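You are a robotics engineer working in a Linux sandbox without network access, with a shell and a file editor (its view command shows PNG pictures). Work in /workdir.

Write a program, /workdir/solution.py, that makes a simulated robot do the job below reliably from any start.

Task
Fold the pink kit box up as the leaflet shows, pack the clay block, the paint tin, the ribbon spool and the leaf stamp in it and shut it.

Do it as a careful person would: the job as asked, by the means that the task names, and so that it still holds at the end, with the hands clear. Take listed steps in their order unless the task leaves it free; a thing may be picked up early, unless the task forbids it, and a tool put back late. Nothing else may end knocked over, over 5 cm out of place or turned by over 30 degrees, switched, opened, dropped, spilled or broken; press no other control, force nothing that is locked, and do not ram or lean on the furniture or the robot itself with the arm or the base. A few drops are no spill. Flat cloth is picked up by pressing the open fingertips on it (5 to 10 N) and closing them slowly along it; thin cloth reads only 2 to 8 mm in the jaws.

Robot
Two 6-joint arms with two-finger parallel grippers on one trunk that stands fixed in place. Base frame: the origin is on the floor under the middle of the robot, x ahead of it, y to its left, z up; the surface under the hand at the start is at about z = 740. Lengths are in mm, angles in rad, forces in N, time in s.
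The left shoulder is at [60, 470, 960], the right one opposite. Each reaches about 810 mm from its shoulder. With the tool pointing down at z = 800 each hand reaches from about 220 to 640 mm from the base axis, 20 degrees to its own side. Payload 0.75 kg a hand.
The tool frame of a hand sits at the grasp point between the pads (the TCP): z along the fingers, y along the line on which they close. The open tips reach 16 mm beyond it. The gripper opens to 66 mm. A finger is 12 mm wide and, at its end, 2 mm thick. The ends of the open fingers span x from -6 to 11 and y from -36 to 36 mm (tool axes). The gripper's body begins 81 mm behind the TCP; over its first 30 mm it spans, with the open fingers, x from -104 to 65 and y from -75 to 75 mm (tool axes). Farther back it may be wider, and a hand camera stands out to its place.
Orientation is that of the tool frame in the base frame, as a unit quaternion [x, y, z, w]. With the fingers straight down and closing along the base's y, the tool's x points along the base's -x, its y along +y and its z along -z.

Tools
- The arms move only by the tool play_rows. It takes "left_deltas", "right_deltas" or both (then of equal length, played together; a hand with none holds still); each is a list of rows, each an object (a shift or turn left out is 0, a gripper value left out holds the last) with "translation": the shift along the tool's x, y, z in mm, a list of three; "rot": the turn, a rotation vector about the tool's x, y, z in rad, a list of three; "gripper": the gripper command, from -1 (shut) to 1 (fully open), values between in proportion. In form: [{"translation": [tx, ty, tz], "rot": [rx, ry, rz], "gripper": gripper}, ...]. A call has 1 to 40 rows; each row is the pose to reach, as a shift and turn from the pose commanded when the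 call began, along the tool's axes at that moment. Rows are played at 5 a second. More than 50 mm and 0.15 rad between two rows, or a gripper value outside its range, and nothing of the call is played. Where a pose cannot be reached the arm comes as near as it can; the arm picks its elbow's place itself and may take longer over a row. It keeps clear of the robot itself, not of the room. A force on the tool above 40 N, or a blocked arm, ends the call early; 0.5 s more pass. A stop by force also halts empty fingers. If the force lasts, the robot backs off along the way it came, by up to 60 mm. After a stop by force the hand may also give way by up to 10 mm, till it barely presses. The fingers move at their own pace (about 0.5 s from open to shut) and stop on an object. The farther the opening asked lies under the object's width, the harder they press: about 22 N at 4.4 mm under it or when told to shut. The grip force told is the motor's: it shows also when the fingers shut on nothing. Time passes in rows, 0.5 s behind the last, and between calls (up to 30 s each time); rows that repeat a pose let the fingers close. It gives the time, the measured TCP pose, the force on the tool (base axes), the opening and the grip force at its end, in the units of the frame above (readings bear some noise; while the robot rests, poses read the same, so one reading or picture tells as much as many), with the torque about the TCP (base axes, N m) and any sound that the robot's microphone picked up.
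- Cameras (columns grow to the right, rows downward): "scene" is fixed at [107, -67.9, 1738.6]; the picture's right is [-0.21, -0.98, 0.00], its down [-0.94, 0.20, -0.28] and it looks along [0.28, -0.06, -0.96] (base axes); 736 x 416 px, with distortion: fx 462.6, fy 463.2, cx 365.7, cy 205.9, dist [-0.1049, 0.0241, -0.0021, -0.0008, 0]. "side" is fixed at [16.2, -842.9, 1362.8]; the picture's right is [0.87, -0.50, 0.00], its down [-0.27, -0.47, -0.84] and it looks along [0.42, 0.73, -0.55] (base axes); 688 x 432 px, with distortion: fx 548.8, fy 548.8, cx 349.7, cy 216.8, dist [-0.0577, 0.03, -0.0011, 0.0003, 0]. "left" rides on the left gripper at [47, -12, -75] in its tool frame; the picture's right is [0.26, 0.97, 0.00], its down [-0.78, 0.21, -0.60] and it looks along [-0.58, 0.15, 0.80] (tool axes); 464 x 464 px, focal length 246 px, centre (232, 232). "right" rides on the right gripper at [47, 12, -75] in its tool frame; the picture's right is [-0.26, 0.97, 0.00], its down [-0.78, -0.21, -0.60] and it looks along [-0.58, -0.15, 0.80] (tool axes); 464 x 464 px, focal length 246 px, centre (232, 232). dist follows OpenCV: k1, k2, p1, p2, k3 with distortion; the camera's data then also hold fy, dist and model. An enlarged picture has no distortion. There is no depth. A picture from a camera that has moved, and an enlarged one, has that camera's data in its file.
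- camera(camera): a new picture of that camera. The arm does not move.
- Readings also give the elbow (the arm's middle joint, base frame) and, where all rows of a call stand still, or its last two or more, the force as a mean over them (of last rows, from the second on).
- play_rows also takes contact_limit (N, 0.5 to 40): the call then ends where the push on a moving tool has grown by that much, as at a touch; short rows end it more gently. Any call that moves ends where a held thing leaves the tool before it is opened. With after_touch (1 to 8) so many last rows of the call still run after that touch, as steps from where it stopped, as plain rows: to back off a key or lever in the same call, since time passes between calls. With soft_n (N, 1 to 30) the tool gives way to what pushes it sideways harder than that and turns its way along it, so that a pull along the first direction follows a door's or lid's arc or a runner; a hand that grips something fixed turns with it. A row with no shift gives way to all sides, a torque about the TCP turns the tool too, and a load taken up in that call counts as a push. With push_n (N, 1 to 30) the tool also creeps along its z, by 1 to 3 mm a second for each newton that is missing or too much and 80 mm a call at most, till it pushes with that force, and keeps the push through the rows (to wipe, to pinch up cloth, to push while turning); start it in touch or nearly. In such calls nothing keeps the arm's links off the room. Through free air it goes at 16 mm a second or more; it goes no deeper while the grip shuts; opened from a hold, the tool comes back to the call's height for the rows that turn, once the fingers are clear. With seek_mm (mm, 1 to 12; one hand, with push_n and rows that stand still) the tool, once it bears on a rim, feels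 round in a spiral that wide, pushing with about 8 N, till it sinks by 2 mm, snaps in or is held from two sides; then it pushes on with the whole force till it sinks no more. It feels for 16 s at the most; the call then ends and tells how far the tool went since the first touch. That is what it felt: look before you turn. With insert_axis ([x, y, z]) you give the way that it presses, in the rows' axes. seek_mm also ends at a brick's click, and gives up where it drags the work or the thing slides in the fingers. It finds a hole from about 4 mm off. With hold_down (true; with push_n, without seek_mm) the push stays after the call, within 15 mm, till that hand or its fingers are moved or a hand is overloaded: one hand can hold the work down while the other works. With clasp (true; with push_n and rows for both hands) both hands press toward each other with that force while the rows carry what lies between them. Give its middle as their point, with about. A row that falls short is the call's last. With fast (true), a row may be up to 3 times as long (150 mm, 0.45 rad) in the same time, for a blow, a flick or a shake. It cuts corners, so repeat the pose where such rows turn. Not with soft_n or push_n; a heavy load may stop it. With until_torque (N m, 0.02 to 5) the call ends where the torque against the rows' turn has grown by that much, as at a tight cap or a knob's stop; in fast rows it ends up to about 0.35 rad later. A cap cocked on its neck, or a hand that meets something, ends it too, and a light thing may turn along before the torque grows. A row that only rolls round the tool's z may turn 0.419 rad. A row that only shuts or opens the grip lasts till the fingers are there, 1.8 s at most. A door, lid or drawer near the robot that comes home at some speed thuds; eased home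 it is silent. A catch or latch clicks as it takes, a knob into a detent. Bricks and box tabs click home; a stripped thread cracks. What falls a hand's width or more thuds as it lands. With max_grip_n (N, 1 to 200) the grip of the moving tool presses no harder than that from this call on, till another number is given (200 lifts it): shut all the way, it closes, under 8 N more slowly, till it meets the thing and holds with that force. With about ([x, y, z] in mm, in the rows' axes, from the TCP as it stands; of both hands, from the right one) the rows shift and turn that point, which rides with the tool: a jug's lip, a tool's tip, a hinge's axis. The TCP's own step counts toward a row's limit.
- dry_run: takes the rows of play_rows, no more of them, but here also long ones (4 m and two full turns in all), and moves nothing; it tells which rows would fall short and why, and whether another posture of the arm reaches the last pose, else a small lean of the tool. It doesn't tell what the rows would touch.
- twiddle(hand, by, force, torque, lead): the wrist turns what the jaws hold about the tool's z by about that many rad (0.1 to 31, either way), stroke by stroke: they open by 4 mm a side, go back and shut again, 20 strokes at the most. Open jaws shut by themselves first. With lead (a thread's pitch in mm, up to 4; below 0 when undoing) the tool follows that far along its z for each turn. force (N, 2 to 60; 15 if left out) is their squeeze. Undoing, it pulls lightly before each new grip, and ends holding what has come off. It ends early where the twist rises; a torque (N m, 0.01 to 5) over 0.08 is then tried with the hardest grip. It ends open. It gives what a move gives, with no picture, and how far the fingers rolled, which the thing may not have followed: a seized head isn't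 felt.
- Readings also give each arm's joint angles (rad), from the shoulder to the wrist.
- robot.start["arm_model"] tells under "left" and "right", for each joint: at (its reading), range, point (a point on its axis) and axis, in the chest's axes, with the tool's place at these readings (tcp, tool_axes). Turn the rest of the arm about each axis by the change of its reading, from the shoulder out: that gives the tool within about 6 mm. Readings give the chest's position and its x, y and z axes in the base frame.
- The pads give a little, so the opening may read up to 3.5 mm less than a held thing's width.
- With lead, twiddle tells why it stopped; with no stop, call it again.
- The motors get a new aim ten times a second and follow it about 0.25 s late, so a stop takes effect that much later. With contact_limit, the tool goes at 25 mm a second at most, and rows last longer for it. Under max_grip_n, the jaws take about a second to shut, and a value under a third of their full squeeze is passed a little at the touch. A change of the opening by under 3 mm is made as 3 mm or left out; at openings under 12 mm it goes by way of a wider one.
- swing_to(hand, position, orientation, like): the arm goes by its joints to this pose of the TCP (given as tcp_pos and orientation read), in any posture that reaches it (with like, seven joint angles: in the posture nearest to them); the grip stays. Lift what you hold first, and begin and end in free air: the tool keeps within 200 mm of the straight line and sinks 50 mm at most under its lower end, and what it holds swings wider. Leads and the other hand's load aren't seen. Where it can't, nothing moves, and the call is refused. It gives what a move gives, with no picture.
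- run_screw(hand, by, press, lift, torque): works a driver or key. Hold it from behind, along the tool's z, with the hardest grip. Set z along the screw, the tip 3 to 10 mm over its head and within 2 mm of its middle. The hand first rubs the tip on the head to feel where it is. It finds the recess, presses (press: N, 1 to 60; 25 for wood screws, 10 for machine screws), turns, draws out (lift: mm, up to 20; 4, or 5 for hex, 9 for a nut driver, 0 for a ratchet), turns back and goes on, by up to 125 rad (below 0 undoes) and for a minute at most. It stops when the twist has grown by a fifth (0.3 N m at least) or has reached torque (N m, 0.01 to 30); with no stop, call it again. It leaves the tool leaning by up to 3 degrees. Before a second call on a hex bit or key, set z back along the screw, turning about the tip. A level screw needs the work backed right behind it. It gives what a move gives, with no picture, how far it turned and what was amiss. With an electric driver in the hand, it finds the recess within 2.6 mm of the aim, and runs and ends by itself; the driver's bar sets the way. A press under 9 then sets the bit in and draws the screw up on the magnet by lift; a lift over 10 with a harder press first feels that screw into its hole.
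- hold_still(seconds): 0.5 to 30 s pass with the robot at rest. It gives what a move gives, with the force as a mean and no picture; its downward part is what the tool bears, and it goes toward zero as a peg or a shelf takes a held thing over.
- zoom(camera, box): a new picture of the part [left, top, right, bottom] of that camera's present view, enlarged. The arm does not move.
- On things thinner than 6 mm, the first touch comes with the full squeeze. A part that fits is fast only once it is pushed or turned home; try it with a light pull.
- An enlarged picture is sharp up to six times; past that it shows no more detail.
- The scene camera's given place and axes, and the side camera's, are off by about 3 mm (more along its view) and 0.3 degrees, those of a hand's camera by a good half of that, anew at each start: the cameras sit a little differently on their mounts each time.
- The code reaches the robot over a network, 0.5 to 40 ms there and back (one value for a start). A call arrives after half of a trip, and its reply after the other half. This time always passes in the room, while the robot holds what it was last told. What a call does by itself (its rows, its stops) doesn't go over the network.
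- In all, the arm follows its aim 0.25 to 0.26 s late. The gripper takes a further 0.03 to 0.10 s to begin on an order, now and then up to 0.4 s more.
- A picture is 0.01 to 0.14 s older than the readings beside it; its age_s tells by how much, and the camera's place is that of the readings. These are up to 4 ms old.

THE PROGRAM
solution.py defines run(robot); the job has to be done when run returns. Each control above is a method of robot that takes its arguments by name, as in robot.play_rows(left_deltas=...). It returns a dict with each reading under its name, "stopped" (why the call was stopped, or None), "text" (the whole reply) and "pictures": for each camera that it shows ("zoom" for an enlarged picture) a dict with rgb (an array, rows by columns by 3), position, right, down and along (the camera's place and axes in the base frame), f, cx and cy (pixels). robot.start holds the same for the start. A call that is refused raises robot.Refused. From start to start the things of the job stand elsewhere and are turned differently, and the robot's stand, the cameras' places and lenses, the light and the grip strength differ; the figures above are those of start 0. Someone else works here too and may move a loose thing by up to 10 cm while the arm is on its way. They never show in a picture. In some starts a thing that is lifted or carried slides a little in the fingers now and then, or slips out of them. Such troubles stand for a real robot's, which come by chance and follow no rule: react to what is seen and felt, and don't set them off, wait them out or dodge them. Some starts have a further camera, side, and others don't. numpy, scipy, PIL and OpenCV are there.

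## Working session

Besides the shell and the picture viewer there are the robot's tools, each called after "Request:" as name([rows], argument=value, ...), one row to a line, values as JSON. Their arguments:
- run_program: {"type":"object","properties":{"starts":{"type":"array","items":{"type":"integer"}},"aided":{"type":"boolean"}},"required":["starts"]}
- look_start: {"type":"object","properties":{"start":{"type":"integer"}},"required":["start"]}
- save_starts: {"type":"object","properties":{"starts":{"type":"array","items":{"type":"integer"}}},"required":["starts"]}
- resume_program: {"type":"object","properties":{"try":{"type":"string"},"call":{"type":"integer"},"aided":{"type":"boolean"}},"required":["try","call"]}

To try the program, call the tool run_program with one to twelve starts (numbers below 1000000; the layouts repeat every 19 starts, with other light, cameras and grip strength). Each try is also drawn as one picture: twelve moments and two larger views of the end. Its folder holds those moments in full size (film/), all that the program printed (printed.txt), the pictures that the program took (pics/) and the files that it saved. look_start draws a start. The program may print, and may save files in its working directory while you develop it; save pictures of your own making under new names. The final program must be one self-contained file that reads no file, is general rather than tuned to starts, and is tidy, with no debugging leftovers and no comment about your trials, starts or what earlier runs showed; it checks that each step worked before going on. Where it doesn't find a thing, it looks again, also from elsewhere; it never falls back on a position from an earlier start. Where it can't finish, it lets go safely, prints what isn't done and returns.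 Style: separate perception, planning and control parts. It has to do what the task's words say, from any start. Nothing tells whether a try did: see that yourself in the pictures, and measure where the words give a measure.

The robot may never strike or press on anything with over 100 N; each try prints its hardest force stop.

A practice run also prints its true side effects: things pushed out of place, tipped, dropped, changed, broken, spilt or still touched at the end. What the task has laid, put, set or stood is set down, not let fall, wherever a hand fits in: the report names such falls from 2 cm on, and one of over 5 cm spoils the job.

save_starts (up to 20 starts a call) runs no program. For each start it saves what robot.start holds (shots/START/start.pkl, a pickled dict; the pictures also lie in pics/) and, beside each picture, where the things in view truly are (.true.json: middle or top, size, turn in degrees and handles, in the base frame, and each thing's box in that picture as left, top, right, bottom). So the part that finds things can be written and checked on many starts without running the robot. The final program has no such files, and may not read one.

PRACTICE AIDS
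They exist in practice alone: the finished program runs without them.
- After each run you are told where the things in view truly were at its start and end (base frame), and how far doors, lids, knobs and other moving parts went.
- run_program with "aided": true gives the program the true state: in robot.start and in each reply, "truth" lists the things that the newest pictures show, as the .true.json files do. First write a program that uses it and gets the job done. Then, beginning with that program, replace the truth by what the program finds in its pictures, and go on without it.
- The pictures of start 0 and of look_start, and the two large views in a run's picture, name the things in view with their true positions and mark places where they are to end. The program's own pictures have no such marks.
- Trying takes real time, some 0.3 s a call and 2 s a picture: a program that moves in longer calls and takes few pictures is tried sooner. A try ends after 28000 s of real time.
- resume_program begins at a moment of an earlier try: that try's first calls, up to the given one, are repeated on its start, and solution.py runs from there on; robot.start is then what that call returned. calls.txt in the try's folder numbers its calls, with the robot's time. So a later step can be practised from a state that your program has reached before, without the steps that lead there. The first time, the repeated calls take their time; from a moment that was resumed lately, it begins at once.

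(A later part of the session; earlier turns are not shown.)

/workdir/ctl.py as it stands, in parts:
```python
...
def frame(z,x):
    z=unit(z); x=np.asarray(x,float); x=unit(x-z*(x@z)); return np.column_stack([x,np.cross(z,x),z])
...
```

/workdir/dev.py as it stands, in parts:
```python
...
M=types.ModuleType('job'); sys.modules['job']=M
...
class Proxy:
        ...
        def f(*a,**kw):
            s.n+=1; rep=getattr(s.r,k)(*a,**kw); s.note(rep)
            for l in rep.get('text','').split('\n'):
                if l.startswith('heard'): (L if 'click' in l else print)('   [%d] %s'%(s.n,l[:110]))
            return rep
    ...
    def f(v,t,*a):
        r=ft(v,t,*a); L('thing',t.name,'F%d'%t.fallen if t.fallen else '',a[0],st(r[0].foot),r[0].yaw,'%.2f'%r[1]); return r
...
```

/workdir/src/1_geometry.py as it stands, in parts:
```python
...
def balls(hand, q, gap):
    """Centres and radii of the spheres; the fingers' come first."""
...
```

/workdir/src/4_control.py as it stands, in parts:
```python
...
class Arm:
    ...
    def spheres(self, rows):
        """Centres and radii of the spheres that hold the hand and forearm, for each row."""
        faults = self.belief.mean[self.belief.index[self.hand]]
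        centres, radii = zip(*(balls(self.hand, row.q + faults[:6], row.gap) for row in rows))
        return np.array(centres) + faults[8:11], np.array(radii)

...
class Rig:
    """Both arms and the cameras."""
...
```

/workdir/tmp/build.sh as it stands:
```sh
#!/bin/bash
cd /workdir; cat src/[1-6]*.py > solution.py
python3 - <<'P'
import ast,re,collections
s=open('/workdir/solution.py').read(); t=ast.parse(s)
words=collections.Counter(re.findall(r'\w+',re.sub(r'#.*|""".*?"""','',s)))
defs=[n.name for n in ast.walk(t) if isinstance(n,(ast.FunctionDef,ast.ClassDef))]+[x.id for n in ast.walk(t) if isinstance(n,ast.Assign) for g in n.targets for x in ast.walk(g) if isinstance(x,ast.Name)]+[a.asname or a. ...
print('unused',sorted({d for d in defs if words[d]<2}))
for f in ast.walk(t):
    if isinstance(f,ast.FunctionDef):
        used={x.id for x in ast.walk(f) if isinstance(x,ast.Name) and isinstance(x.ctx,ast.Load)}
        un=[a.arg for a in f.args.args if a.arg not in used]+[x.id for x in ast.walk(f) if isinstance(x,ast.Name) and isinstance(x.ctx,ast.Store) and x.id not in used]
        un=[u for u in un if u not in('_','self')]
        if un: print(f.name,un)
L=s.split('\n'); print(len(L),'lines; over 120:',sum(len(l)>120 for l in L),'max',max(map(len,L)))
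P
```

```bash
cd /workdir && cmp solution.py old/solution_089.py; cat tmp/dry.py | cut -c1-240; sed -n 146,165p src/1_geometry.py; python3 - <<'E'
import sys; sys.path.insert(0,'/workdir')
import solution as S, numpy as np
np.set_printoptions(precision=0,suppress=True,linewidth=200)
q=np.array([1.29,1.093,0.874,-0.59,1.023,-0.74])
c,r=S.balls('left',q,0)
ch=np.maximum(c[:,0]-S.CHEST,c[:,2]-860)-15-r
for i in np.argsort(ch)[:8]: print(i,c[i],r[i],round(ch[i],1))
E
```

```text
"""plan stages offline (dry.py start stages [seed]): the fake robot plays the rows; looks confirm the first guess"""
import sys,os; sys.path.insert(0,'/workdir/tmp'); ck=os.path.abspath(sys.argv[1]) if sys.argv[1].endswith('pkl') else None
wd='/tmp/d%d'%os.getpid() if os.environ.get('PAR') else '/tmp'; os.makedirs(wd,exist_ok=True); os.chdir(wd)
from fake import Fake
exec(open('/workdir/dev.py').read())
os.environ['PAR']='1'; f=Fake(2 if ck else int(sys.argv[1])); open('log.txt','w'); J=[]
if os.environ.get('Q'): QUIET.append(1)
seed=int(os.environ.get('SEED',0)); rng=np.random.default_rng(seed)
T={t['name']:t for t in f.start['truth']}
def choose(s,shots,g,*a):
    for n,a in g[0].items(): s.reset(n,a+rng.normal(0,1.2)*bool(seed)*(a>40),1)
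    return True
M.Belief.choose=choose; M.Belief.observe=lambda s,shot:M.Fit(0,0,999,1,0); M.Scene.shows=M.Scene.confirms=lambda *a:True
M.Scene.take_in=lambda *a:None; M.ROLLED_WALL=M.GAP_SLACK=M.MOST_LAG=M.LID_LAG=99; M.Belief.touch=lambda *a:None; M.Rig.shoot=lambda s,c:c; M.Belief.corrected=lambda *a:None
M.find_thing=lambda v,t,*a:(t,1)
def seat(job,f=M.Job.seat_tabs): job.rig.clicks=2; f(job)
M.Job.seat_tabs=seat
ex=M.Belief.expect
def expect(s,b,sp): d=rng.uniform(-1,1,3)*[5,5,2.5]*bool(seed); ex(s,b.moved(b.x+d[0],b.y+d[1],b.yaw+d[2]),sp)
M.Belief.expect=expect
def put(job):
    J.append(job)
    if ck:
        for h,A in job.arms.items(): P=forward(h,A.loaded+A.lead); f.cmd[h]=(P.tcp,P.R)
    else:
        t=T['pink kit box']; ex(job.scene.belief,Box(*t['centre'][:2],t['yaw']-90),1)
        for n in KINDS: job.scene.loose[n]=Thing(n,np.array([*T[n]['centre'][:2],740.]),T[n]['yaw'])
        job.scene.leaflet=pickle.load(open('/workdir/tmp/leaflets.pkl','rb'))[int(sys.argv[1])]
        job.scene.edge=pickle.load(open('/workdir/tmp/table_edges.pkl','rb'))[int(sys.argv[1])]; B=job.scene.belief
        if seed:
            for h in HANDS: B.mean[B.index[h]]=rng.normal(size=14)*B.ARM*0.7
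    if len(sys.argv)>3: exec(sys.argv[3],globals()|{'job':job})
job=stages(f,[put]+sys.argv[2].split(','),ck)


def balls(hand, q, gap):
    """Centres and radii of the spheres; the fingers' come first."""
    posture = forward(hand, q)
    finger = FINGER_BALLS + [0, gap / 2, 0, 0]
    local = np.vstack([finger, finger * [1, -1, 1, 1], BODY_BALLS])
    forearm = np.linspace(posture.wrist, posture.elbow, 7)[1:]
    return (np.vstack([posture.tcp + local[:, :3] @ posture.R.T, forearm]),
            np.r_[local[:, 3], np.full(len(forearm), 38.0)])


# ---- the box. In its own axes u runs to the front wall and v to the left of that.

CARD = 2.8
SIGN = {"+": 1, "-": -1}  # marks the panels on the left and on the right
Panel = namedtuple("Panel", "parent hinge outward outline")


def box_panels():
20 [ 213. -146.  832.] 30.0 -1.5
23 [218. -78. 929.] 42.0 12.3
22 [236. -81. 899.] 38.0 13.1
19 [ 237. -118.  841.] 24.0 27.8
14 [241. -50. 812.] 25.0 30.9
21 [257. -83. 865.] 40.0 31.6
24 [205. -34. 949.] 38.0 35.6
15 [261. -72. 828.] 28.0 48.1
```

```bash
cd /workdir && cat > tmp/margins.txt <<'E'
M.LOG=[]
def play(s,paths,_p=M.Rig.play,**o):
    for h,rows in paths.items():
        A=s.arms[h]; c,r=A.spheres(rows); ch=(np.maximum(c[...,0]-M.CHEST,c[...,2]-860)-15-r)[:,M.FINGERS:].min()
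        q5=min(x.q[4] for x in rows); q2=max(x.q[1] for x in rows); push=max(np.linalg.norm(x.push) for x in rows)
        if ch<10 or q5<0.3:
            import inspect; st=inspect.stack(); task=[f.frame.f_locals['step'].task for f in st if f.function=='carry_out']
            open('/tmp/margins.log','a').write('%s|%s|%s|%s|%.0f|%.2f|%.0f\n'%(sys.argv[1],task[0] if task else '-',h,'travel' if any(f.function=='travel' for f in st) else 'stroke',ch,q5,push))
    return _p(s,paths,**o)
M.Rig.play=play
E
rm -f /tmp/margins.log; nproc; time (seq 0 13 | xargs -P2 -I{} bash -c 'echo {} $(OMP_NUM_THREADS=1 OPENBLAS_NUM_THREADS=1 PAR=1 Q=1 SEED=$((300+{})) python3 /workdir/tmp/dry.py {} side-..press "$(cat /workdir/tmp/margins.txt)" 2>&1 | cut -c1-170 | uniq | tail -3 | tr "\n" "|")')
python3 - <<'E'
import collections
D=collections.defaultdict(dict)
for l in open('/tmp/margins.log'):
    s,t,h,k,ch,q5,p=l.strip().split('|')
    a=D[t,h,k].setdefault(s,[99,9]); a[0]=min(a[0],float(ch)); a[1]=min(a[1],float(q5))
for k,v in D.items(): print(k,'chest',sorted(int(a[0]) for a in v.values() if a[0]<10),'q5',sorted(a[1] for a in v.values() if a[1]<0.3))
E
```

```text
2
0 finished|
1 finished|
2 finished|
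3 finished|
5 finished|
4 finished|
6 finished|
7 finished|
8 finished|
9 finished|
10 finished|
11 finished|
12 finished|
13 finished|
('raising the right-hand wall', 'left', 'stroke') chest [-6, -2, 2] q5 []
('raising the left-hand wall', 'left', 'stroke') chest [] q5 [0.26, 0.28, 0.29]
('rolling the front wall over', 'right', 'stroke') chest [] q5 [0.21, 0.23, 0.25, 0.25, 0.25, 0.26, 0.27, 0.28, 0.28, 0.28, 0.29, 0.29]
('folding the left-hand wing', 'left', 'stroke') chest [] q5 [0.26, 0.26, 0.26, 0.28, 0.29, 0.29]
('shutting the lid', 'right', 'stroke') chest [0, 0, 5, 7, 9, 9, 9] q5 [0.17, 0.21]
('folding the right-hand front ear', 'left', 'stroke') chest [6, 7] q5 []
('folding the right-hand front ear', 'left', 'travel') chest [8] q5 []
('folding the flap', 'right', 'stroke') chest [] q5 [0.29]
('raising the front wall', 'right', 'stroke') chest [-2, 6] q5 [0.21]
('raising the front wall', 'right', 'travel') chest [9] q5 [0.29]
('raising the right-hand wall', 'left', 'travel') chest [-2] q5 []
real	8m6.055s
user	15m31.680s
sys	0m1.846s
```

```bash
cd /workdir && bash tmp/build.sh && cmp solution.py old/solution_089.py && echo same
```

```text
unused ['run']
2434 lines; over 120: 0 max 120
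same
```

Request:
run_program(starts=[166,179,180,181,182,183,184,185,186,187,188,189], aided=false)

```text
start 166: the program ran to its end; ended at 1076 s after 426 calls; force stops 0; side effects: none; picture: runs/092_start166/film.png
truly, at the start (base frame, mm): pink kit box middle [335.0, -131.0, 741.0], turned 154.0 degrees; clay block middle [422.0, 85.0, 749.0], turned -31.0 degrees; pink kit box inside top [334.0, -133.0, 743.0], turned 154.0 degrees; paint tin middle [572.0, 9.0, 749.0], turned -131.0 degrees; ribbon spool middle [588.0, -178.0, 749.0], turned -137.0 degrees; leaf stamp middle [607.0, -87.0, 749.0], turned -132.0 degrees; pink kit box back wall middle [285.0, -236.0, 741.0], turned to -0.0 degrees (shut 90.0, open 0.0); pink kit box left back ear middle [385.0, -283.0, 741.0], turned to 0.0 degrees (shut 90.0, open 0.0); pink kit box left side middle [435.0, -179.0, 741.0], turned to 0.0 degrees (shut 90.0, open 0.0); pink kit box lid middle [237.0, -335.0, 741.0], turned to 0.0 degrees (shut 90.0, open 0.0); pink kit box right front ear middle [286.0, 23.0, 741.0], turned to -0.0 degrees (shut 90.0, open 0.0); pink kit box left lid wing middle [326.0, -382.0, 741.0], turned to 0.0 degrees (shut 90.0, open 0.0); leaflet middle [427.0, -505.0, 873.0], turned -132.0 degrees; pink kit box right back ear middle [185.0, -187.0, 741.0], turned to 0.0 degrees (shut 90.0, open 0.0); pink kit box inner wall middle [408.0, 22.0, 741.0], turned to 0.0 degrees (shut 90.0, open 0.0); pink kit box wall top middle [397.0, -2.0, 741.0], turned to -0.0 degrees (shut 90.0, open 0.0)
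truly, at the end (base frame, mm): pink kit box middle [423.0, -6.0, 741.0], turned 157.0 degrees; clay block middle [403.0, 27.0, 752.0], turned -23.0 degrees; pink kit box inside top [422.0, -7.0, 743.0], turned 157.0 degrees; paint tin middle [434.0, -48.0, 752.0], turned -155.0 degrees; ribbon spool middle [474.0, 4.0, 752.0], turned -130.0 degrees; leaf stamp middle [371.0, -29.0, 752.0], turned -22.0 degrees; pink kit box right front ear middle [404.0, 98.0, 766.0], turned to 89.6 degrees (shut 90.0, open 0.0); leaflet middle [427.0, -505.0, 873.0], turned -132.0 degrees; pink kit box wall top middle [457.0, 76.0, 789.0], turned to 91.1 degrees (shut 90.0, open 0.0); pink kit box front wall middle [458.0, 79.0, 766.0], turned to 89.4 degrees (shut 90.0, open 0.0); pink kit box inner wall middle [455.0, 73.0, 766.0], turned to 88.0 degrees (shut 90.0, open 0.0); pink kit box lid flap middle [454.0, 70.0, 763.0], turned to 88.7 degrees (shut 90.0, open 0.0); pink kit box right side middle [343.0, 28.0, 766.0], turned to 89.5 degrees (shut 90.0, open 0.0); pink kit box right lid wing middle [345.0, 25.0, 767.0], turned to 87.8 degrees (shut 90.0, open 0.0); pink kit box left front ear middle [510.0, 54.0, 766.0], turned to 89.6 degrees (shut 90.0, open 0.0); pink kit box lid middle [421.0, -10.0, 786.0], turned to 91.6 degrees (shut 90.0, open 0.0)
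truly, parts that move: pink kit box back wall turns from 90 (shut) to 0 (open) degrees: -0 at the start, -0.4 to 83.8 on the way, 13.6 at the end; pink kit box left back ear turns from 90 (shut) to 0 (open) degrees: 0 at the start, -4 to 172 on the way, 93 at the end; pink kit box left side turns from 90 (shut) to 0 (open) degrees: 0 at the start, 0 to 135.9 on the way, 89.5 at the end; pink kit box lid turns from 90 (shut) to 0 (open) degrees: 0 at the start, -0.3 to 92.4 on the way, 91.6 at the end; pink kit box right front ear turns from 90 (shut) to 0 (open) degrees: -0 at the start, -0.2 to 91.7 on the way, 89.6 at the end; pink kit box left lid wing turns from 90 (shut) to 0 (open) degrees: 0 at the start, 0 to 172 on the way, 89.8 at the end; pink kit box right back ear turns from 90 (shut) to 0 (open) degrees: 0 at the start, 0 to 172 on the way, 92.7 at the end; pink kit box inner wall turns from 90 (shut) to 0 (open) degrees: 0 at the start, 0 to 107.7 on the way, 88 at the end
The box is folded, packed and shut.

start 179: the program ran to its end; ended at 1091 s after 434 calls; force stops 0; side effects: none; picture: runs/092_start179/film.png
truly, at the start (base frame, mm): pink kit box middle [308.0, -152.0, 741.0], turned 115.0 degrees; clay block middle [473.0, 78.0, 749.0], turned -78.0 degrees; pink kit box inside top [307.0, -153.0, 743.0], turned 115.0 degrees; paint tin middle [593.0, -47.0, 749.0], turned -110.0 degrees; ribbon spool middle [630.0, -222.0, 749.0], turned -129.0 degrees; leaf stamp middle [657.0, -131.0, 749.0], turned -100.0 degrees; pink kit box right front ear middle [369.0, -3.0, 741.0], turned to -0.0 degrees (shut 90.0, open 0.0); pink kit box right side middle [262.0, -52.0, 741.0], turned to 0.0 degrees (shut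 90.0, open 0.0); pink kit box front wall middle [414.0, -104.0, 741.0], turned to -0.0 degrees (shut 90.0, open 0.0); pink kit box wall top middle [438.0, -93.0, 741.0], turned to -0.0 degrees (shut 90.0, open 0.0); pink kit box inner wall middle [463.0, -81.0, 741.0], turned to 0.0 degrees (shut 90.0, open 0.0); pink kit box left side middle [355.0, -253.0, 741.0], turned to 0.0 degrees (shut 90.0, open 0.0); pink kit box left front ear middle [461.0, -204.0, 741.0], turned to -0.0 degrees (shut 90.0, open 0.0); pink kit box left back ear middle [250.0, -301.0, 741.0], turned to 0.0 degrees (shut 90.0, open 0.0); leaflet middle [443.0, -480.0, 873.0], turned -139.0 degrees; pink kit box right back ear middle [158.0, -100.0, 741.0], turned to 0.0 degrees (shut 90.0, open 0.0)
truly, at the end (base frame, mm): pink kit box middle [416.0, -7.0, 741.0], turned 158.0 degrees; clay block middle [395.0, 29.0, 752.0], turned -23.0 degrees; pink kit box inside top [416.0, -9.0, 743.0], turned 158.0 degrees; paint tin middle [425.0, -66.0, 752.0], turned 137.0 degrees; ribbon spool middle [463.0, -6.0, 752.0], turned -152.0 degrees; leaf stamp middle [363.0, -30.0, 752.0], turned -19.0 degrees; pink kit box right front ear middle [397.0, 96.0, 766.0], turned to 89.6 degrees (shut 90.0, open 0.0); leaflet middle [443.0, -480.0, 873.0], turned -139.0 degrees; pink kit box wall top middle [450.0, 75.0, 789.0], turned to 90.9 degrees (shut 90.0, open 0.0); pink kit box front wall middle [451.0, 78.0, 766.0], turned to 89.4 degrees (shut 90.0, open 0.0); pink kit box lid flap middle [447.0, 67.0, 770.0], turned to 87.2 degrees (shut 90.0, open 0.0); pink kit box inner wall middle [449.0, 71.0, 766.0], turned to 88.3 degrees (shut 90.0, open 0.0); pink kit box right side middle [336.0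, 26.0, 766.0], turned to 89.5 degrees (shut 90.0, open 0.0); pink kit box right lid wing middle [339.0, 20.0, 771.0], turned to 90.7 degrees (shut 90.0, open 0.0); pink kit box left front ear middle [503.0, 53.0, 766.0], turned to 89.6 degrees (shut 90.0, open 0.0); pink kit box lid middle [414.0, -14.0, 790.0], turned to 92.4 degrees (shut 90.0, open 0.0)
truly, parts that move: pink kit box right front ear turns from 90 (shut) to 0 (open) degrees: -0 at the start, -0.1 to 90.9 on the way, 89.6 at the end; pink kit box right side turns from 90 (shut) to 0 (open) degrees: 0 at the start, 0 to 133.8 on the way, 89.5 at the end; pink kit box front wall turns from 90 (shut) to 0 (open) degrees: -0 at the start, -0.1 to 90.8 on the way, 89.4 at the end; pink kit box wall top turns from 90 (shut) to 0 (open) degrees: -0 at the start, -0 to 98.2 on the way, 90.9 at the end; pink kit box inner wall turns from 90 (shut) to 0 (open) degrees: 0 at the start, 0 to 109.7 on the way, 88.3 at the end; pink kit box left side turns from 90 (shut) to 0 (open) degrees: 0 at the start, 0 to 135.8 on the way, 89.5 at the end; pink kit box left front ear turns from 90 (shut) to 0 (open) degrees: -0 at the start, -1.8 to 90.8 on the way, 89.6 at the end; pink kit box left back ear turns from 90 (shut) to 0 (open) degrees: 0 at the start, -1.8 to 172 on the way, 93 at the end
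The box is folded, packed and shut.

start 180: the simulator could not run this start; take another

start 181: the program ran to its end; ended at 1062 s after 430 calls; force stops 0; side effects: none; picture: runs/092_start181/film.png
truly, at the start (base frame, mm): pink kit box middle [317.0, -192.0, 741.0], turned 124.0 degrees; clay block middle [432.0, 104.0, 749.0], turned -62.0 degrees; pink kit box inside top [315.0, -193.0, 743.0], turned 124.0 degrees; paint tin middle [535.0, 40.0, 749.0], turned -97.0 degrees; ribbon spool middle [527.0, -194.0, 749.0], turned -135.0 degrees; leaf stamp middle [596.0, -161.0, 749.0], turned -142.0 degrees; pink kit box right front ear middle [353.0, -35.0, 741.0], turned to -0.0 degrees (shut 90.0, open 0.0); pink kit box inner wall middle [458.0, -97.0, 741.0], turned to -0.0 degrees (shut 90.0, open 0.0); pink kit box wall top middle [436.0, -112.0, 741.0], turned to -0.0 degrees (shut 90.0, open 0.0); pink kit box front wall middle [413.0, -127.0, 741.0], turned to -0.0 degrees (shut 90.0, open 0.0); pink kit box left side middle [378.0, -284.0, 741.0], turned to 0.0 degrees (shut 90.0, open 0.0); pink kit box right side middle [255.0, -100.0, 741.0], turned to 0.0 degrees (shut 90.0, open 0.0); leaflet middle [393.0, -472.0, 873.0], turned -132.0 degrees; pink kit box back wall middle [220.0, -256.0, 741.0], turned to 0.0 degrees (shut 90.0, open 0.0); pink kit box left back ear middle [282.0, -348.0, 741.0], turned to 0.0 degrees (shut 90.0, open 0.0); pink kit box left front ear middle [476.0, -218.0, 742.0], turned to 0.0 degrees (shut 90.0, open 0.0)
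truly, at the end (base frame, mm): pink kit box middle [413.0, -8.0, 741.0], turned 157.0 degrees; clay block middle [393.0, 25.0, 752.0], turned -23.0 degrees; pink kit box inside top [413.0, -10.0, 743.0], turned 157.0 degrees; paint tin middle [425.0, -59.0, 752.0], turned -117.0 degrees; ribbon spool middle [364.0, -43.0, 752.0], turned -159.0 degrees; leaf stamp middle [463.0, -1.0, 752.0], turned -144.0 degrees; leaflet middle [393.0, -472.0, 873.0], turned -132.0 degrees; pink kit box right front ear middle [395.0, 96.0, 766.0], turned to 89.6 degrees (shut 90.0, open 0.0); pink kit box wall top middle [448.0, 73.0, 790.0], turned to 88.7 degrees (shut 90.0, open 0.0); pink kit box front wall middle [449.0, 76.0, 766.0], turned to 89.4 degrees (shut 90.0, open 0.0); pink kit box lid flap middle [445.0, 66.0, 773.0], turned to 88.1 degrees (shut 90.0, open 0.0); pink kit box inner wall middle [446.0, 70.0, 766.0], turned to 90.4 degrees (shut 90.0, open 0.0); pink kit box right side middle [333.0, 26.0, 766.0], turned to 89.6 degrees (shut 90.0, open 0.0); pink kit box right lid wing middle [336.0, 21.0, 772.0], turned to 88.8 degrees (shut 90.0, open 0.0); pink kit box left front ear middle [501.0, 51.0, 766.0], turned to 89.6 degrees (shut 90.0, open 0.0); pink kit box lid middle [410.0, -15.0, 791.0], turned to 91.4 degrees (shut 90.0, open 0.0)
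truly, parts that move: pink kit box right front ear turns from 90 (shut) to 0 (open) degrees: -0 at the start, -0 to 90.8 on the way, 89.6 at the end; pink kit box inner wall turns from 90 (shut) to 0 (open) degrees: -0 at the start, -0 to 106.9 on the way, 90.4 at the end; pink kit box wall top turns from 90 (shut) to 0 (open) degrees: -0 at the start, -0 to 98.2 on the way, 88.7 at the end; pink kit box front wall turns from 90 (shut) to 0 (open) degrees: -0 at the start, -0.1 to 90.8 on the way, 89.4 at the end; pink kit box left side turns from 90 (shut) to 0 (open) degrees: 0 at the start, 0 to 136.2 on the way, 89.6 at the end; pink kit box right side turns from 90 (shut) to 0 (open) degrees: 0 at the start, 0 to 132.4 on the way, 89.6 at the end; pink kit box back wall turns from 90 (shut) to 0 (open) degrees: 0 at the start, -0.6 to 83.4 on the way, 13.7 at the end; pink kit box left back ear turns from 90 (shut) to 0 (open) degrees: 0 at the start, -2.4 to 172 on the way, 93.1 at the end
The box is folded, packed and shut.

start 182: the program ran to its end; ended at 1059 s after 439 calls; force stops 0; side effects: none; picture: runs/092_start182/film.png
truly, at the start (base frame, mm): pink kit box middle [334.0, -234.0, 741.0], turned 155.0 degrees; clay block middle [505.0, 86.0, 749.0], turned -42.0 degrees; pink kit box inside top [333.0, -236.0, 743.0], turned 155.0 degrees; paint tin middle [425.0, 1.0, 749.0], turned -160.0 degrees; ribbon spool middle [527.0, -194.0, 749.0], turned -135.0 degrees; leaf stamp middle [558.0, -113.0, 749.0], turned -96.0 degrees; pink kit box inner wall middle [405.0, -80.0, 741.0], turned to 0.0 degrees (shut 90.0, open 0.0); pink kit box right front ear middle [283.0, -81.0, 741.0], turned to -0.0 degrees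 (shut 90.0, open 0.0); pink kit box wall top middle [394.0, -104.0, 741.0], turned to -0.0 degrees (shut 90.0, open 0.0); pink kit box front wall middle [382.0, -129.0, 741.0], turned to -0.0 degrees (shut 90.0, open 0.0); pink kit box left back ear middle [385.0, -385.0, 741.0], turned to 0.0 degrees (shut 90.0, open 0.0); pink kit box back wall middle [285.0, -339.0, 741.0], turned to -0.0 degrees (shut 90.0, open 0.0); pink kit box left side middle [434.0, -281.0, 741.0], turned to 0.0 degrees (shut 90.0, open 0.0); leaflet middle [598.0, -358.0, 873.0], turned -130.0 degrees; pink kit box left lid wing middle [328.0, -485.0, 741.0], turned to 0.0 degrees (shut 90.0, open 0.0); pink kit box left front ear middle [483.0, -174.0, 741.0], turned to -0.0 degrees (shut 90.0, open 0.0)
truly, at the end (base frame, mm): pink kit box middle [426.0, -3.0, 741.0], turned 159.0 degrees; clay block middle [403.0, 30.0, 752.0], turned -21.0 degrees; pink kit box inside top [425.0, -4.0, 743.0], turned 159.0 degrees; paint tin middle [441.0, -46.0, 752.0], turned -152.0 degrees; ribbon spool middle [479.0, 14.0, 752.0], turned -159.0 degrees; leaf stamp middle [377.0, -37.0, 752.0], turned -112.0 degrees; pink kit box right front ear middle [405.0, 101.0, 766.0], turned to 89.6 degrees (shut 90.0, open 0.0); pink kit box wall top middle [458.0, 80.0, 789.0], turned to 91.3 degrees (shut 90.0, open 0.0); pink kit box front wall middle [460.0, 83.0, 766.0], turned to 89.4 degrees (shut 90.0, open 0.0); pink kit box lid flap middle [455.0, 72.0, 773.0], turned to 87.9 degrees (shut 90.0, open 0.0); pink kit box inner wall middle [457.0, 76.0, 766.0], turned to 87.9 degrees (shut 90.0, open 0.0); pink kit box right side middle [345.0, 29.0, 766.0], turned to 89.5 degrees (shut 90.0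, open 0.0); pink kit box right lid wing middle [348.0, 24.0, 772.0], turned to 88.2 degrees (shut 90.0, open 0.0); pink kit box left front ear middle [512.0, 59.0, 766.0], turned to 89.6 degrees (shut 90.0, open 0.0); pink kit box lid middle [424.0, -9.0, 791.0], turned to 91.6 degrees (shut 90.0, open 0.0); leaflet middle [598.0, -358.0, 873.0], turned -130.0 degrees
truly, parts that move: pink kit box inner wall turns from 90 (shut) to 0 (open) degrees: 0 at the start, 0 to 107.1 on the way, 87.9 at the end; pink kit box right front ear turns from 90 (shut) to 0 (open) degrees: -0 at the start, -0 to 91.9 on the way, 89.6 at the end; pink kit box wall top turns from 90 (shut) to 0 (open) degrees: -0 at the start, -0 to 98.2 on the way, 91.3 at the end; pink kit box front wall turns from 90 (shut) to 0 (open) degrees: -0 at the start, -0.1 to 91.1 on the way, 89.4 at the end; pink kit box left back ear turns from 90 (shut) to 0 (open) degrees: 0 at the start, -1.5 to 172 on the way, 92.9 at the end; pink kit box back wall turns from 90 (shut) to 0 (open) degrees: -0 at the start, -0.3 to 83 on the way, 14.7 at the end; pink kit box left side turns from 90 (shut) to 0 (open) degrees: 0 at the start, -0.1 to 135.2 on the way, 89.5 at the end; pink kit box left lid wing turns from 90 (shut) to 0 (open) degrees: 0 at the start, 0 to 172 on the way, 89.8 at the end
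The box is folded, packed and shut.

start 183: the program ran to its end; ended at 1068 s after 424 calls; force stops 0; side effects: none; picture: runs/092_start183/film.png
truly, at the start (base frame, mm): pink kit box middle [298.0, -121.0, 741.0], turned 138.0 degrees; clay block middle [452.0, 87.0, 749.0], turned -83.0 degrees; pink kit box inside top [297.0, -122.0, 743.0], turned 138.0 degrees; paint tin middle [582.0, 45.0, 749.0], turned -165.0 degrees; ribbon spool middle [550.0, -205.0, 749.0], turned -110.0 degrees; leaf stamp middle [603.0, -141.0, 749.0], turned -82.0 degrees; pink kit box right front ear middle [295.0, 40.0, 741.0], turned to -0.0 degrees (shut 90.0, open 0.0); pink kit box inner wall middle [413.0, 5.0, 741.0], turned to 0.0 degrees (shut 90.0, open 0.0); pink kit box wall top middle [394.0, -15.0, 741.0], turned to -0.0 degrees (shut 90.0, open 0.0); pink kit box left side middle [381.0, -195.0, 741.0], turned to 0.0 degrees (shut 90.0, open 0.0); pink kit box front wall middle [376.0, -35.0, 741.0], turned to -0.0 degrees (shut 90.0, open 0.0); pink kit box left back ear middle [303.0, -281.0, 741.0], turned to 0.0 degrees (shut 90.0, open 0.0); pink kit box left front ear middle [459.0, -108.0, 741.0], turned to -0.0 degrees (shut 90.0, open 0.0); pink kit box right side middle [216.0, -47.0, 741.0], turned to 0.0 degrees (shut 90.0, open 0.0); pink kit box back wall middle [221.0, -207.0, 741.0], turned to -0.0 degrees (shut 90.0, open 0.0); leaflet middle [413.0, -467.0, 873.0], turned -133.0 degrees
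truly, at the end (base frame, mm): pink kit box middle [421.0, -4.0, 741.0], turned 158.0 degrees; clay block middle [400.0, 30.0, 752.0], turned -22.0 degrees; pink kit box inside top [421.0, -5.0, 743.0], turned 158.0 degrees; paint tin middle [435.0, -44.0, 752.0], turned 176.0 degrees; ribbon spool middle [373.0, -38.0, 752.0], turned -41.0 degrees; leaf stamp middle [473.0, 13.0, 752.0], turned -82.0 degrees; leaflet middle [413.0, -467.0, 873.0], turned -133.0 degrees; pink kit box right front ear middle [400.0, 100.0, 766.0], turned to 89.6 degrees (shut 90.0, open 0.0); pink kit box wall top middle [454.0, 79.0, 789.0], turned to 90.8 degrees (shut 90.0, open 0.0); pink kit box front wall middle [455.0, 82.0, 766.0], turned to 89.4 degrees (shut 90.0, open 0.0); pink kit box lid flap middle [451.0, 71.0, 773.0], turned to 88.1 degrees (shut 90.0, open 0.0); pink kit box inner wall middle [453.0, 75.0, 766.0], turned to 88.4 degrees (shut 90.0, open 0.0); pink kit box right side middle [341.0, 28.0, 766.0], turned to 89.5 degrees (shut 90.0, open 0.0); pink kit box right lid wing middle [343.0, 24.0, 772.0], turned to 88.4 degrees (shut 90.0, open 0.0); pink kit box left front ear middle [507.0, 57.0, 766.0], turned to 89.6 degrees (shut 90.0, open 0.0); pink kit box lid middle [419.0, -10.0, 791.0], turned to 91.4 degrees (shut 90.0, open 0.0)
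truly, parts that move: pink kit box right front ear turns from 90 (shut) to 0 (open) degrees: -0 at the start, -0.1 to 91.6 on the way, 89.6 at the end; pink kit box inner wall turns from 90 (shut) to 0 (open) degrees: 0 at the start, 0 to 107 on the way, 88.4 at the end; pink kit box wall top turns from 90 (shut) to 0 (open) degrees: -0 at the start, -0 to 98.2 on the way, 90.8 at the end; pink kit box left side turns from 90 (shut) to 0 (open) degrees: 0 at the start, 0 to 135.4 on the way, 89.5 at the end; pink kit box front wall turns from 90 (shut) to 0 (open) degrees: -0 at the start, -0.1 to 91 on the way, 89.4 at the end; pink kit box left back ear turns from 90 (shut) to 0 (open) degrees: 0 at the start, -2.9 to 172 on the way, 93.1 at the end; pink kit box left front ear turns from 90 (shut) to 0 (open) degrees: -0 at the start, -2.9 to 91.5 on the way, 89.6 at the end; pink kit box right side turns from 90 (shut) to 0 (open) degrees: 0 at the start, 0 to 133 on the way, 89.5 at the end
setting the paint tin aside: the paint tin is not in the grip
The box is folded, packed and shut.

start 184: the program ran to its end; ended at 1066 s after 439 calls; force stops 0; side effects: none; picture: runs/092_start184/film.png
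truly, at the start (base frame, mm): pink kit box middle [323.0, -135.0, 741.0], turned 116.0 degrees; clay block middle [448.0, 70.0, 749.0], turned -51.0 degrees; pink kit box inside top [321.0, -135.0, 743.0], turned 116.0 degrees; paint tin middle [540.0, 21.0, 749.0], turned -157.0 degrees; ribbon spool middle [581.0, -250.0, 749.0], turned -159.0 degrees; leaf stamp middle [598.0, -63.0, 749.0], turned -144.0 degrees; pink kit box left side middle [372.0, -234.0, 741.0], turned to 0.0 degrees (shut 90.0, open 0.0); pink kit box left front ear middle [477.0, -182.0, 741.0], turned to -0.0 degrees (shut 90.0, open 0.0); pink kit box left back ear middle [268.0, -285.0, 741.0], turned to 0.0 degrees (shut 90.0, open 0.0); pink kit box front wall middle [427.0, -83.0, 741.0], turned to -0.0 degrees (shut 90.0, open 0.0); pink kit box back wall middle [219.0, -186.0, 741.0], turned to -0.0 degrees (shut 90.0, open 0.0); pink kit box wall top middle [451.0, -71.0, 741.0], turned to -0.0 degrees (shut 90.0, open 0.0); pink kit box inner wall middle [475.0, -59.0, 741.0], turned to 0.0 degrees (shut 90.0, open 0.0); pink kit box right side middle [274.0, -35.0, 741.0], turned to 0.0 degrees (shut 90.0, open 0.0); pink kit box right front ear middle [379.0, 16.0, 741.0], turned to -0.0 degrees (shut 90.0, open 0.0); leaflet middle [420.0, -500.0, 873.0], turned -147.0 degrees
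truly, at the end (base frame, mm): pink kit box middle [421.0, -14.0, 741.0], turned 156.0 degrees; clay block middle [406.0, 25.0, 752.0], turned -23.0 degrees; pink kit box inside top [420.0, -15.0, 743.0], turned 156.0 degrees; paint tin middle [433.0, -61.0, 752.0], turned -172.0 degrees; ribbon spool middle [372.0, -46.0, 752.0], turned -122.0 degrees; leaf stamp middle [471.0, -13.0, 752.0], turned -144.0 degrees; leaflet middle [420.0, -500.0, 873.0], turned -147.0 degrees; pink kit box right front ear middle [404.0, 90.0, 766.0], turned to 89.6 degrees (shut 90.0, open 0.0); pink kit box wall top middle [457.0, 67.0, 790.0], turned to 88.8 degrees (shut 90.0, open 0.0); pink kit box front wall middle [458.0, 70.0, 766.0], turned to 89.4 degrees (shut 90.0, open 0.0); pink kit box inner wall middle [455.0, 64.0, 766.0], turned to 90.4 degrees (shut 90.0, open 0.0); pink kit box right side middle [342.0, 21.0, 766.0], turned to 89.6 degrees (shut 90.0, open 0.0); pink kit box right lid wing middle [345.0, 18.0, 767.0], turned to 87.8 degrees (shut 90.0, open 0.0); pink kit box left front ear middle [509.0, 44.0, 766.0], turned to 89.6 degrees (shut 90.0, open 0.0); pink kit box lid middle [419.0, -18.0, 786.0], turned to 91.8 degrees (shut 90.0, open 0.0); pink kit box back wall middle [384.0, -97.0, 766.0], turned to 90.4 degrees (shut 90.0, open 0.0)
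truly, parts that move: pink kit box left side turns from 90 (shut) to 0 (open) degrees: 0 at the start, 0 to 135.4 on the way, 89.6 at the end; pink kit box left front ear turns from 90 (shut) to 0 (open) degrees: -0 at the start, -2 to 93 on the way, 89.6 at the end; pink kit box left back ear turns from 90 (shut) to 0 (open) degrees: 0 at the start, -2 to 172 on the way, 93.1 at the end; pink kit box front wall turns from 90 (shut) to 0 (open) degrees: -0 at the start, -0.1 to 91.4 on the way, 89.4 at the end; pink kit box back wall turns from 90 (shut) to 0 (open) degrees: -0 at the start, -0.3 to 90.4 on the way, 90.4 at the end; pink kit box wall top turns from 90 (shut) to 0 (open) degrees: -0 at the start, -0 to 98.2 on the way, 88.8 at the end; pink kit box inner wall turns from 90 (shut) to 0 (open) degrees: 0 at the start, 0 to 108.6 on the way, 90.4 at the end; pink kit box right side turns from 90 (shut) to 0 (open) degrees: 0 at the start, 0 to 129.5 on the way, 89.6 at the end
setting the paint tin aside: the paint tin is not in the grip
setting the leaf stamp aside: a move ended early: stopped in row 5 (right hand): the held thing left the tool; the commanded pose is now the measured one
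The box is folded, packed and shut.

start 185: the program ran to its end; ended at 1063 s after 424 calls; force stops 0; side effects: none; picture: runs/092_start185/film.png
truly, at the start (base frame, mm): pink kit box middle [335.0, -131.0, 741.0], turned 154.0 degrees; clay block middle [422.0, 85.0, 749.0], turned -31.0 degrees; pink kit box inside top [334.0, -133.0, 743.0], turned 154.0 degrees; paint tin middle [572.0, 9.0, 749.0], turned -131.0 degrees; ribbon spool middle [588.0, -178.0, 749.0], turned -137.0 degrees; leaf stamp middle [607.0, -87.0, 749.0], turned -132.0 degrees; leaflet middle [427.0, -505.0, 873.0], turned -132.0 degrees; pink kit box left back ear middle [385.0, -283.0, 741.0], turned to 0.0 degrees (shut 90.0, open 0.0); pink kit box left lid wing middle [326.0, -382.0, 741.0], turned to 0.0 degrees (shut 90.0, open 0.0); pink kit box left side middle [435.0, -179.0, 741.0], turned to 0.0 degrees (shut 90.0, open 0.0); pink kit box back wall middle [285.0, -236.0, 741.0], turned to -0.0 degrees (shut 90.0, open 0.0); pink kit box lid middle [237.0, -335.0, 741.0], turned to 0.0 degrees (shut 90.0, open 0.0); pink kit box right front ear middle [286.0, 22.0, 741.0], turned to -0.0 degrees (shut 90.0, open 0.0); pink kit box inner wall middle [408.0, 22.0, 741.0], turned to 0.0 degrees (shut 90.0, open 0.0); pink kit box wall top middle [397.0, -2.0, 741.0], turned to -0.0 degrees (shut 90.0, open 0.0); pink kit box front wall middle [385.0, -27.0, 741.0], turned to -0.0 degrees (shut 90.0, open 0.0)
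truly, at the end (base frame, mm): pink kit box middle [420.0, -1.0, 741.0], turned 158.0 degrees; clay block middle [396.0, 33.0, 752.0], turned -22.0 degrees; pink kit box inside top [419.0, -2.0, 743.0], turned 158.0 degrees; paint tin middle [462.0, 5.0, 752.0], turned -63.0 degrees; ribbon spool middle [430.0, -61.0, 752.0], turned 171.0 degrees; leaf stamp middle [375.0, -29.0, 752.0], turned -22.0 degrees; pink kit box right front ear middle [399.0, 103.0, 766.0], turned to 89.6 degrees (shut 90.0, open 0.0); leaflet middle [427.0, -505.0, 873.0], turned -132.0 degrees; pink kit box wall top middle [453.0, 82.0, 789.0], turned to 91.3 degrees (shut 90.0, open 0.0); pink kit box front wall middle [454.0, 85.0, 766.0], turned to 89.4 degrees (shut 90.0, open 0.0); pink kit box lid flap middle [450.0, 74.0, 772.0], turned to 87.8 degrees (shut 90.0, open 0.0); pink kit box inner wall middle [451.0, 78.0, 766.0], turned to 87.9 degrees (shut 90.0, open 0.0); pink kit box right side middle [339.0, 32.0, 766.0], turned to 89.5 degrees (shut 90.0, open 0.0); pink kit box right lid wing middle [342.0, 27.0, 772.0], turned to 90.1 degrees (shut 90.0, open 0.0); pink kit box left front ear middle [506.0, 60.0, 766.0], turned to 89.6 degrees (shut 90.0, open 0.0); pink kit box lid middle [417.0, -7.0, 791.0], turned to 91.7 degrees (shut 90.0, open 0.0)
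truly, parts that move: pink kit box left back ear turns from 90 (shut) to 0 (open) degrees: 0 at the start, -2.7 to 172 on the way, 93 at the end; pink kit box left lid wing turns from 90 (shut) to 0 (open) degrees: 0 at the start, 0 to 172 on the way, 90.3 at the end; pink kit box left side turns from 90 (shut) to 0 (open) degrees: 0 at the start, 0 to 135.6 on the way, 89.5 at the end; pink kit box back wall turns from 90 (shut) to 0 (open) degrees: -0 at the start, -0.7 to 82.7 on the way, 14 at the end; pink kit box lid turns from 90 (shut) to 0 (open) degrees: 0 at the start, -1.7 to 91.7 on the way, 91.7 at the end; pink kit box right front ear turns from 90 (shut) to 0 (open) degrees: -0 at the start, -0.2 to 91.9 on the way, 89.6 at the end; pink kit box inner wall turns from 90 (shut) to 0 (open) degrees: 0 at the start, 0 to 108.7 on the way, 87.9 at the end; pink kit box wall top turns from 90 (shut) to 0 (open) degrees: -0 at the start, -0 to 98.2 on the way, 91.3 at the end
setting the clay block aside: the clay block is not in the grip
The box is folded, packed and shut.

start 186: the program ran to its end; ended at 1049 s after 428 calls; force stops 0; side effects: none; picture: runs/092_start186/film.png
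truly, at the start (base frame, mm): pink kit box middle [298.0, -178.0, 741.0], turned 130.0 degrees; clay block middle [453.0, 88.0, 749.0], turned -30.0 degrees; pink kit box inside top [297.0, -179.0, 743.0], turned 130.0 degrees; paint tin middle [520.0, -39.0, 749.0], turned -118.0 degrees; ribbon spool middle [544.0, -165.0, 749.0], turned -140.0 degrees; leaf stamp middle [602.0, -116.0, 749.0], turned -89.0 degrees; pink kit box right front ear middle [317.0, -17.0, 741.0], turned to -0.0 degrees (shut 90.0, open 0.0); pink kit box left side middle [369.0, -262.0, 741.0], turned to 0.0 degrees (shut 90.0, open 0.0); pink kit box right side middle [227.0, -93.0, 741.0], turned to 0.0 degrees (shut 90.0, open 0.0); pink kit box left back ear middle [281.0, -336.0, 741.0], turned to 0.0 degrees (shut 90.0, open 0.0); pink kit box front wall middle [387.0, -103.0, 741.0], turned to -0.0 degrees (shut 90.0, open 0.0); pink kit box wall top middle [408.0, -85.0, 741.0], turned to -0.0 degrees (shut 90.0, open 0.0); pink kit box back wall middle [210.0, -252.0, 741.0], turned to -0.0 degrees (shut 90.0, open 0.0); pink kit box inner wall middle [428.0, -68.0, 741.0], turned to 0.0 degrees (shut 90.0, open 0.0); leaflet middle [540.0, -408.0, 873.0], turned -134.0 degrees; pink kit box left front ear middle [459.0, -187.0, 741.0], turned to -0.0 degrees (shut 90.0, open 0.0)
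truly, at the end (base frame, mm): pink kit box middle [417.0, -10.0, 741.0], turned 155.0 degrees; clay block middle [399.0, 24.0, 752.0], turned -25.0 degrees; pink kit box inside top [417.0, -12.0, 743.0], turned 155.0 degrees; paint tin middle [431.0, -55.0, 752.0], turned 126.0 degrees; ribbon spool middle [362.0, -44.0, 752.0], turned 75.0 degrees; leaf stamp middle [468.0, -2.0, 752.0], turned -85.0 degrees; pink kit box right front ear middle [403.0, 94.0, 766.0], turned to 89.6 degrees (shut 90.0, open 0.0); pink kit box wall top middle [455.0, 70.0, 790.0], turned to 88.9 degrees (shut 90.0, open 0.0); pink kit box front wall middle [457.0, 73.0, 766.0], turned to 89.4 degrees (shut 90.0, open 0.0); pink kit box lid flap middle [452.0, 62.0, 772.0], turned to 87.7 degrees (shut 90.0, open 0.0); pink kit box inner wall middle [454.0, 66.0, 766.0], turned to 90.2 degrees (shut 90.0, open 0.0); pink kit box right side middle [339.0, 27.0, 766.0], turned to 89.5 degrees (shut 90.0, open 0.0); pink kit box right lid wing middle [341.0, 22.0, 772.0], turned to 88.2 degrees (shut 90.0, open 0.0); leaflet middle [540.0, -408.0, 873.0], turned -134.0 degrees; pink kit box left front ear middle [507.0, 45.0, 766.0], turned to 89.6 degrees (shut 90.0, open 0.0); pink kit box lid middle [414.0, -17.0, 790.0], turned to 91.8 degrees (shut 90.0, open 0.0)
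truly, parts that move: pink kit box right front ear turns from 90 (shut) to 0 (open) degrees: -0 at the start, -0.1 to 91.2 on the way, 89.6 at the end; pink kit box left side turns from 90 (shut) to 0 (open) degrees: 0 at the start, 0 to 135.7 on the way, 89.5 at the end; pink kit box right side turns from 90 (shut) to 0 (open) degrees: 0 at the start, 0 to 130.8 on the way, 89.5 at the end; pink kit box left back ear turns from 90 (shut) to 0 (open) degrees: 0 at the start, -2.7 to 172 on the way, 92.9 at the end; pink kit box front wall turns from 90 (shut) to 0 (open) degrees: -0 at the start, -0.1 to 90.9 on the way, 89.4 at the end; pink kit box wall top turns from 90 (shut) to 0 (open) degrees: -0 at the start, -0 to 98.2 on the way, 88.9 at the end; pink kit box back wall turns from 90 (shut) to 0 (open) degrees: -0 at the start, -0.2 to 83.5 on the way, 13.6 at the end; pink kit box inner wall turns from 90 (shut) to 0 (open) degrees: 0 at the start, 0 to 107 on the way, 90.2 at the end
The box is folded, packed and shut.

start 187: the program ran to its end; ended at 1115 s after 448 calls; force stops 0; side effects: none; picture: runs/092_start187/film.png
truly, at the start (base frame, mm): pink kit box middle [309.0, -204.0, 741.0], turned 131.0 degrees; clay block middle [487.0, 81.0, 749.0], turned -64.0 degrees; pink kit box inside top [307.0, -205.0, 743.0], turned 131.0 degrees; paint tin middle [394.0, 52.0, 749.0], turned -143.0 degrees; ribbon spool middle [626.0, -131.0, 749.0], turned -157.0 degrees; leaf stamp middle [559.0, -26.0, 749.0], turned -139.0 degrees; leaflet middle [516.0, -419.0, 873.0], turned -139.0 degrees; pink kit box right front ear middle [324.0, -43.0, 741.0], turned to -0.0 degrees (shut 90.0, open 0.0); pink kit box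 left side middle [382.0, -287.0, 741.0], turned to 0.0 degrees (shut 90.0, open 0.0); pink kit box left front ear middle [470.0, -209.0, 741.0], turned to -0.0 degrees (shut 90.0, open 0.0); pink kit box left back ear middle [295.0, -363.0, 741.0], turned to 0.0 degrees (shut 90.0, open 0.0); pink kit box inner wall middle [436.0, -91.0, 741.0], turned to 0.0 degrees (shut 90.0, open 0.0); pink kit box wall top middle [416.0, -109.0, 741.0], turned to -0.0 degrees (shut 90.0, open 0.0); pink kit box front wall middle [395.0, -127.0, 741.0], turned to -0.0 degrees (shut 90.0, open 0.0); pink kit box back wall middle [222.0, -280.0, 741.0], turned to -0.0 degrees (shut 90.0, open 0.0); pink kit box right side middle [235.0, -121.0, 741.0], turned to 0.0 degrees (shut 90.0, open 0.0)
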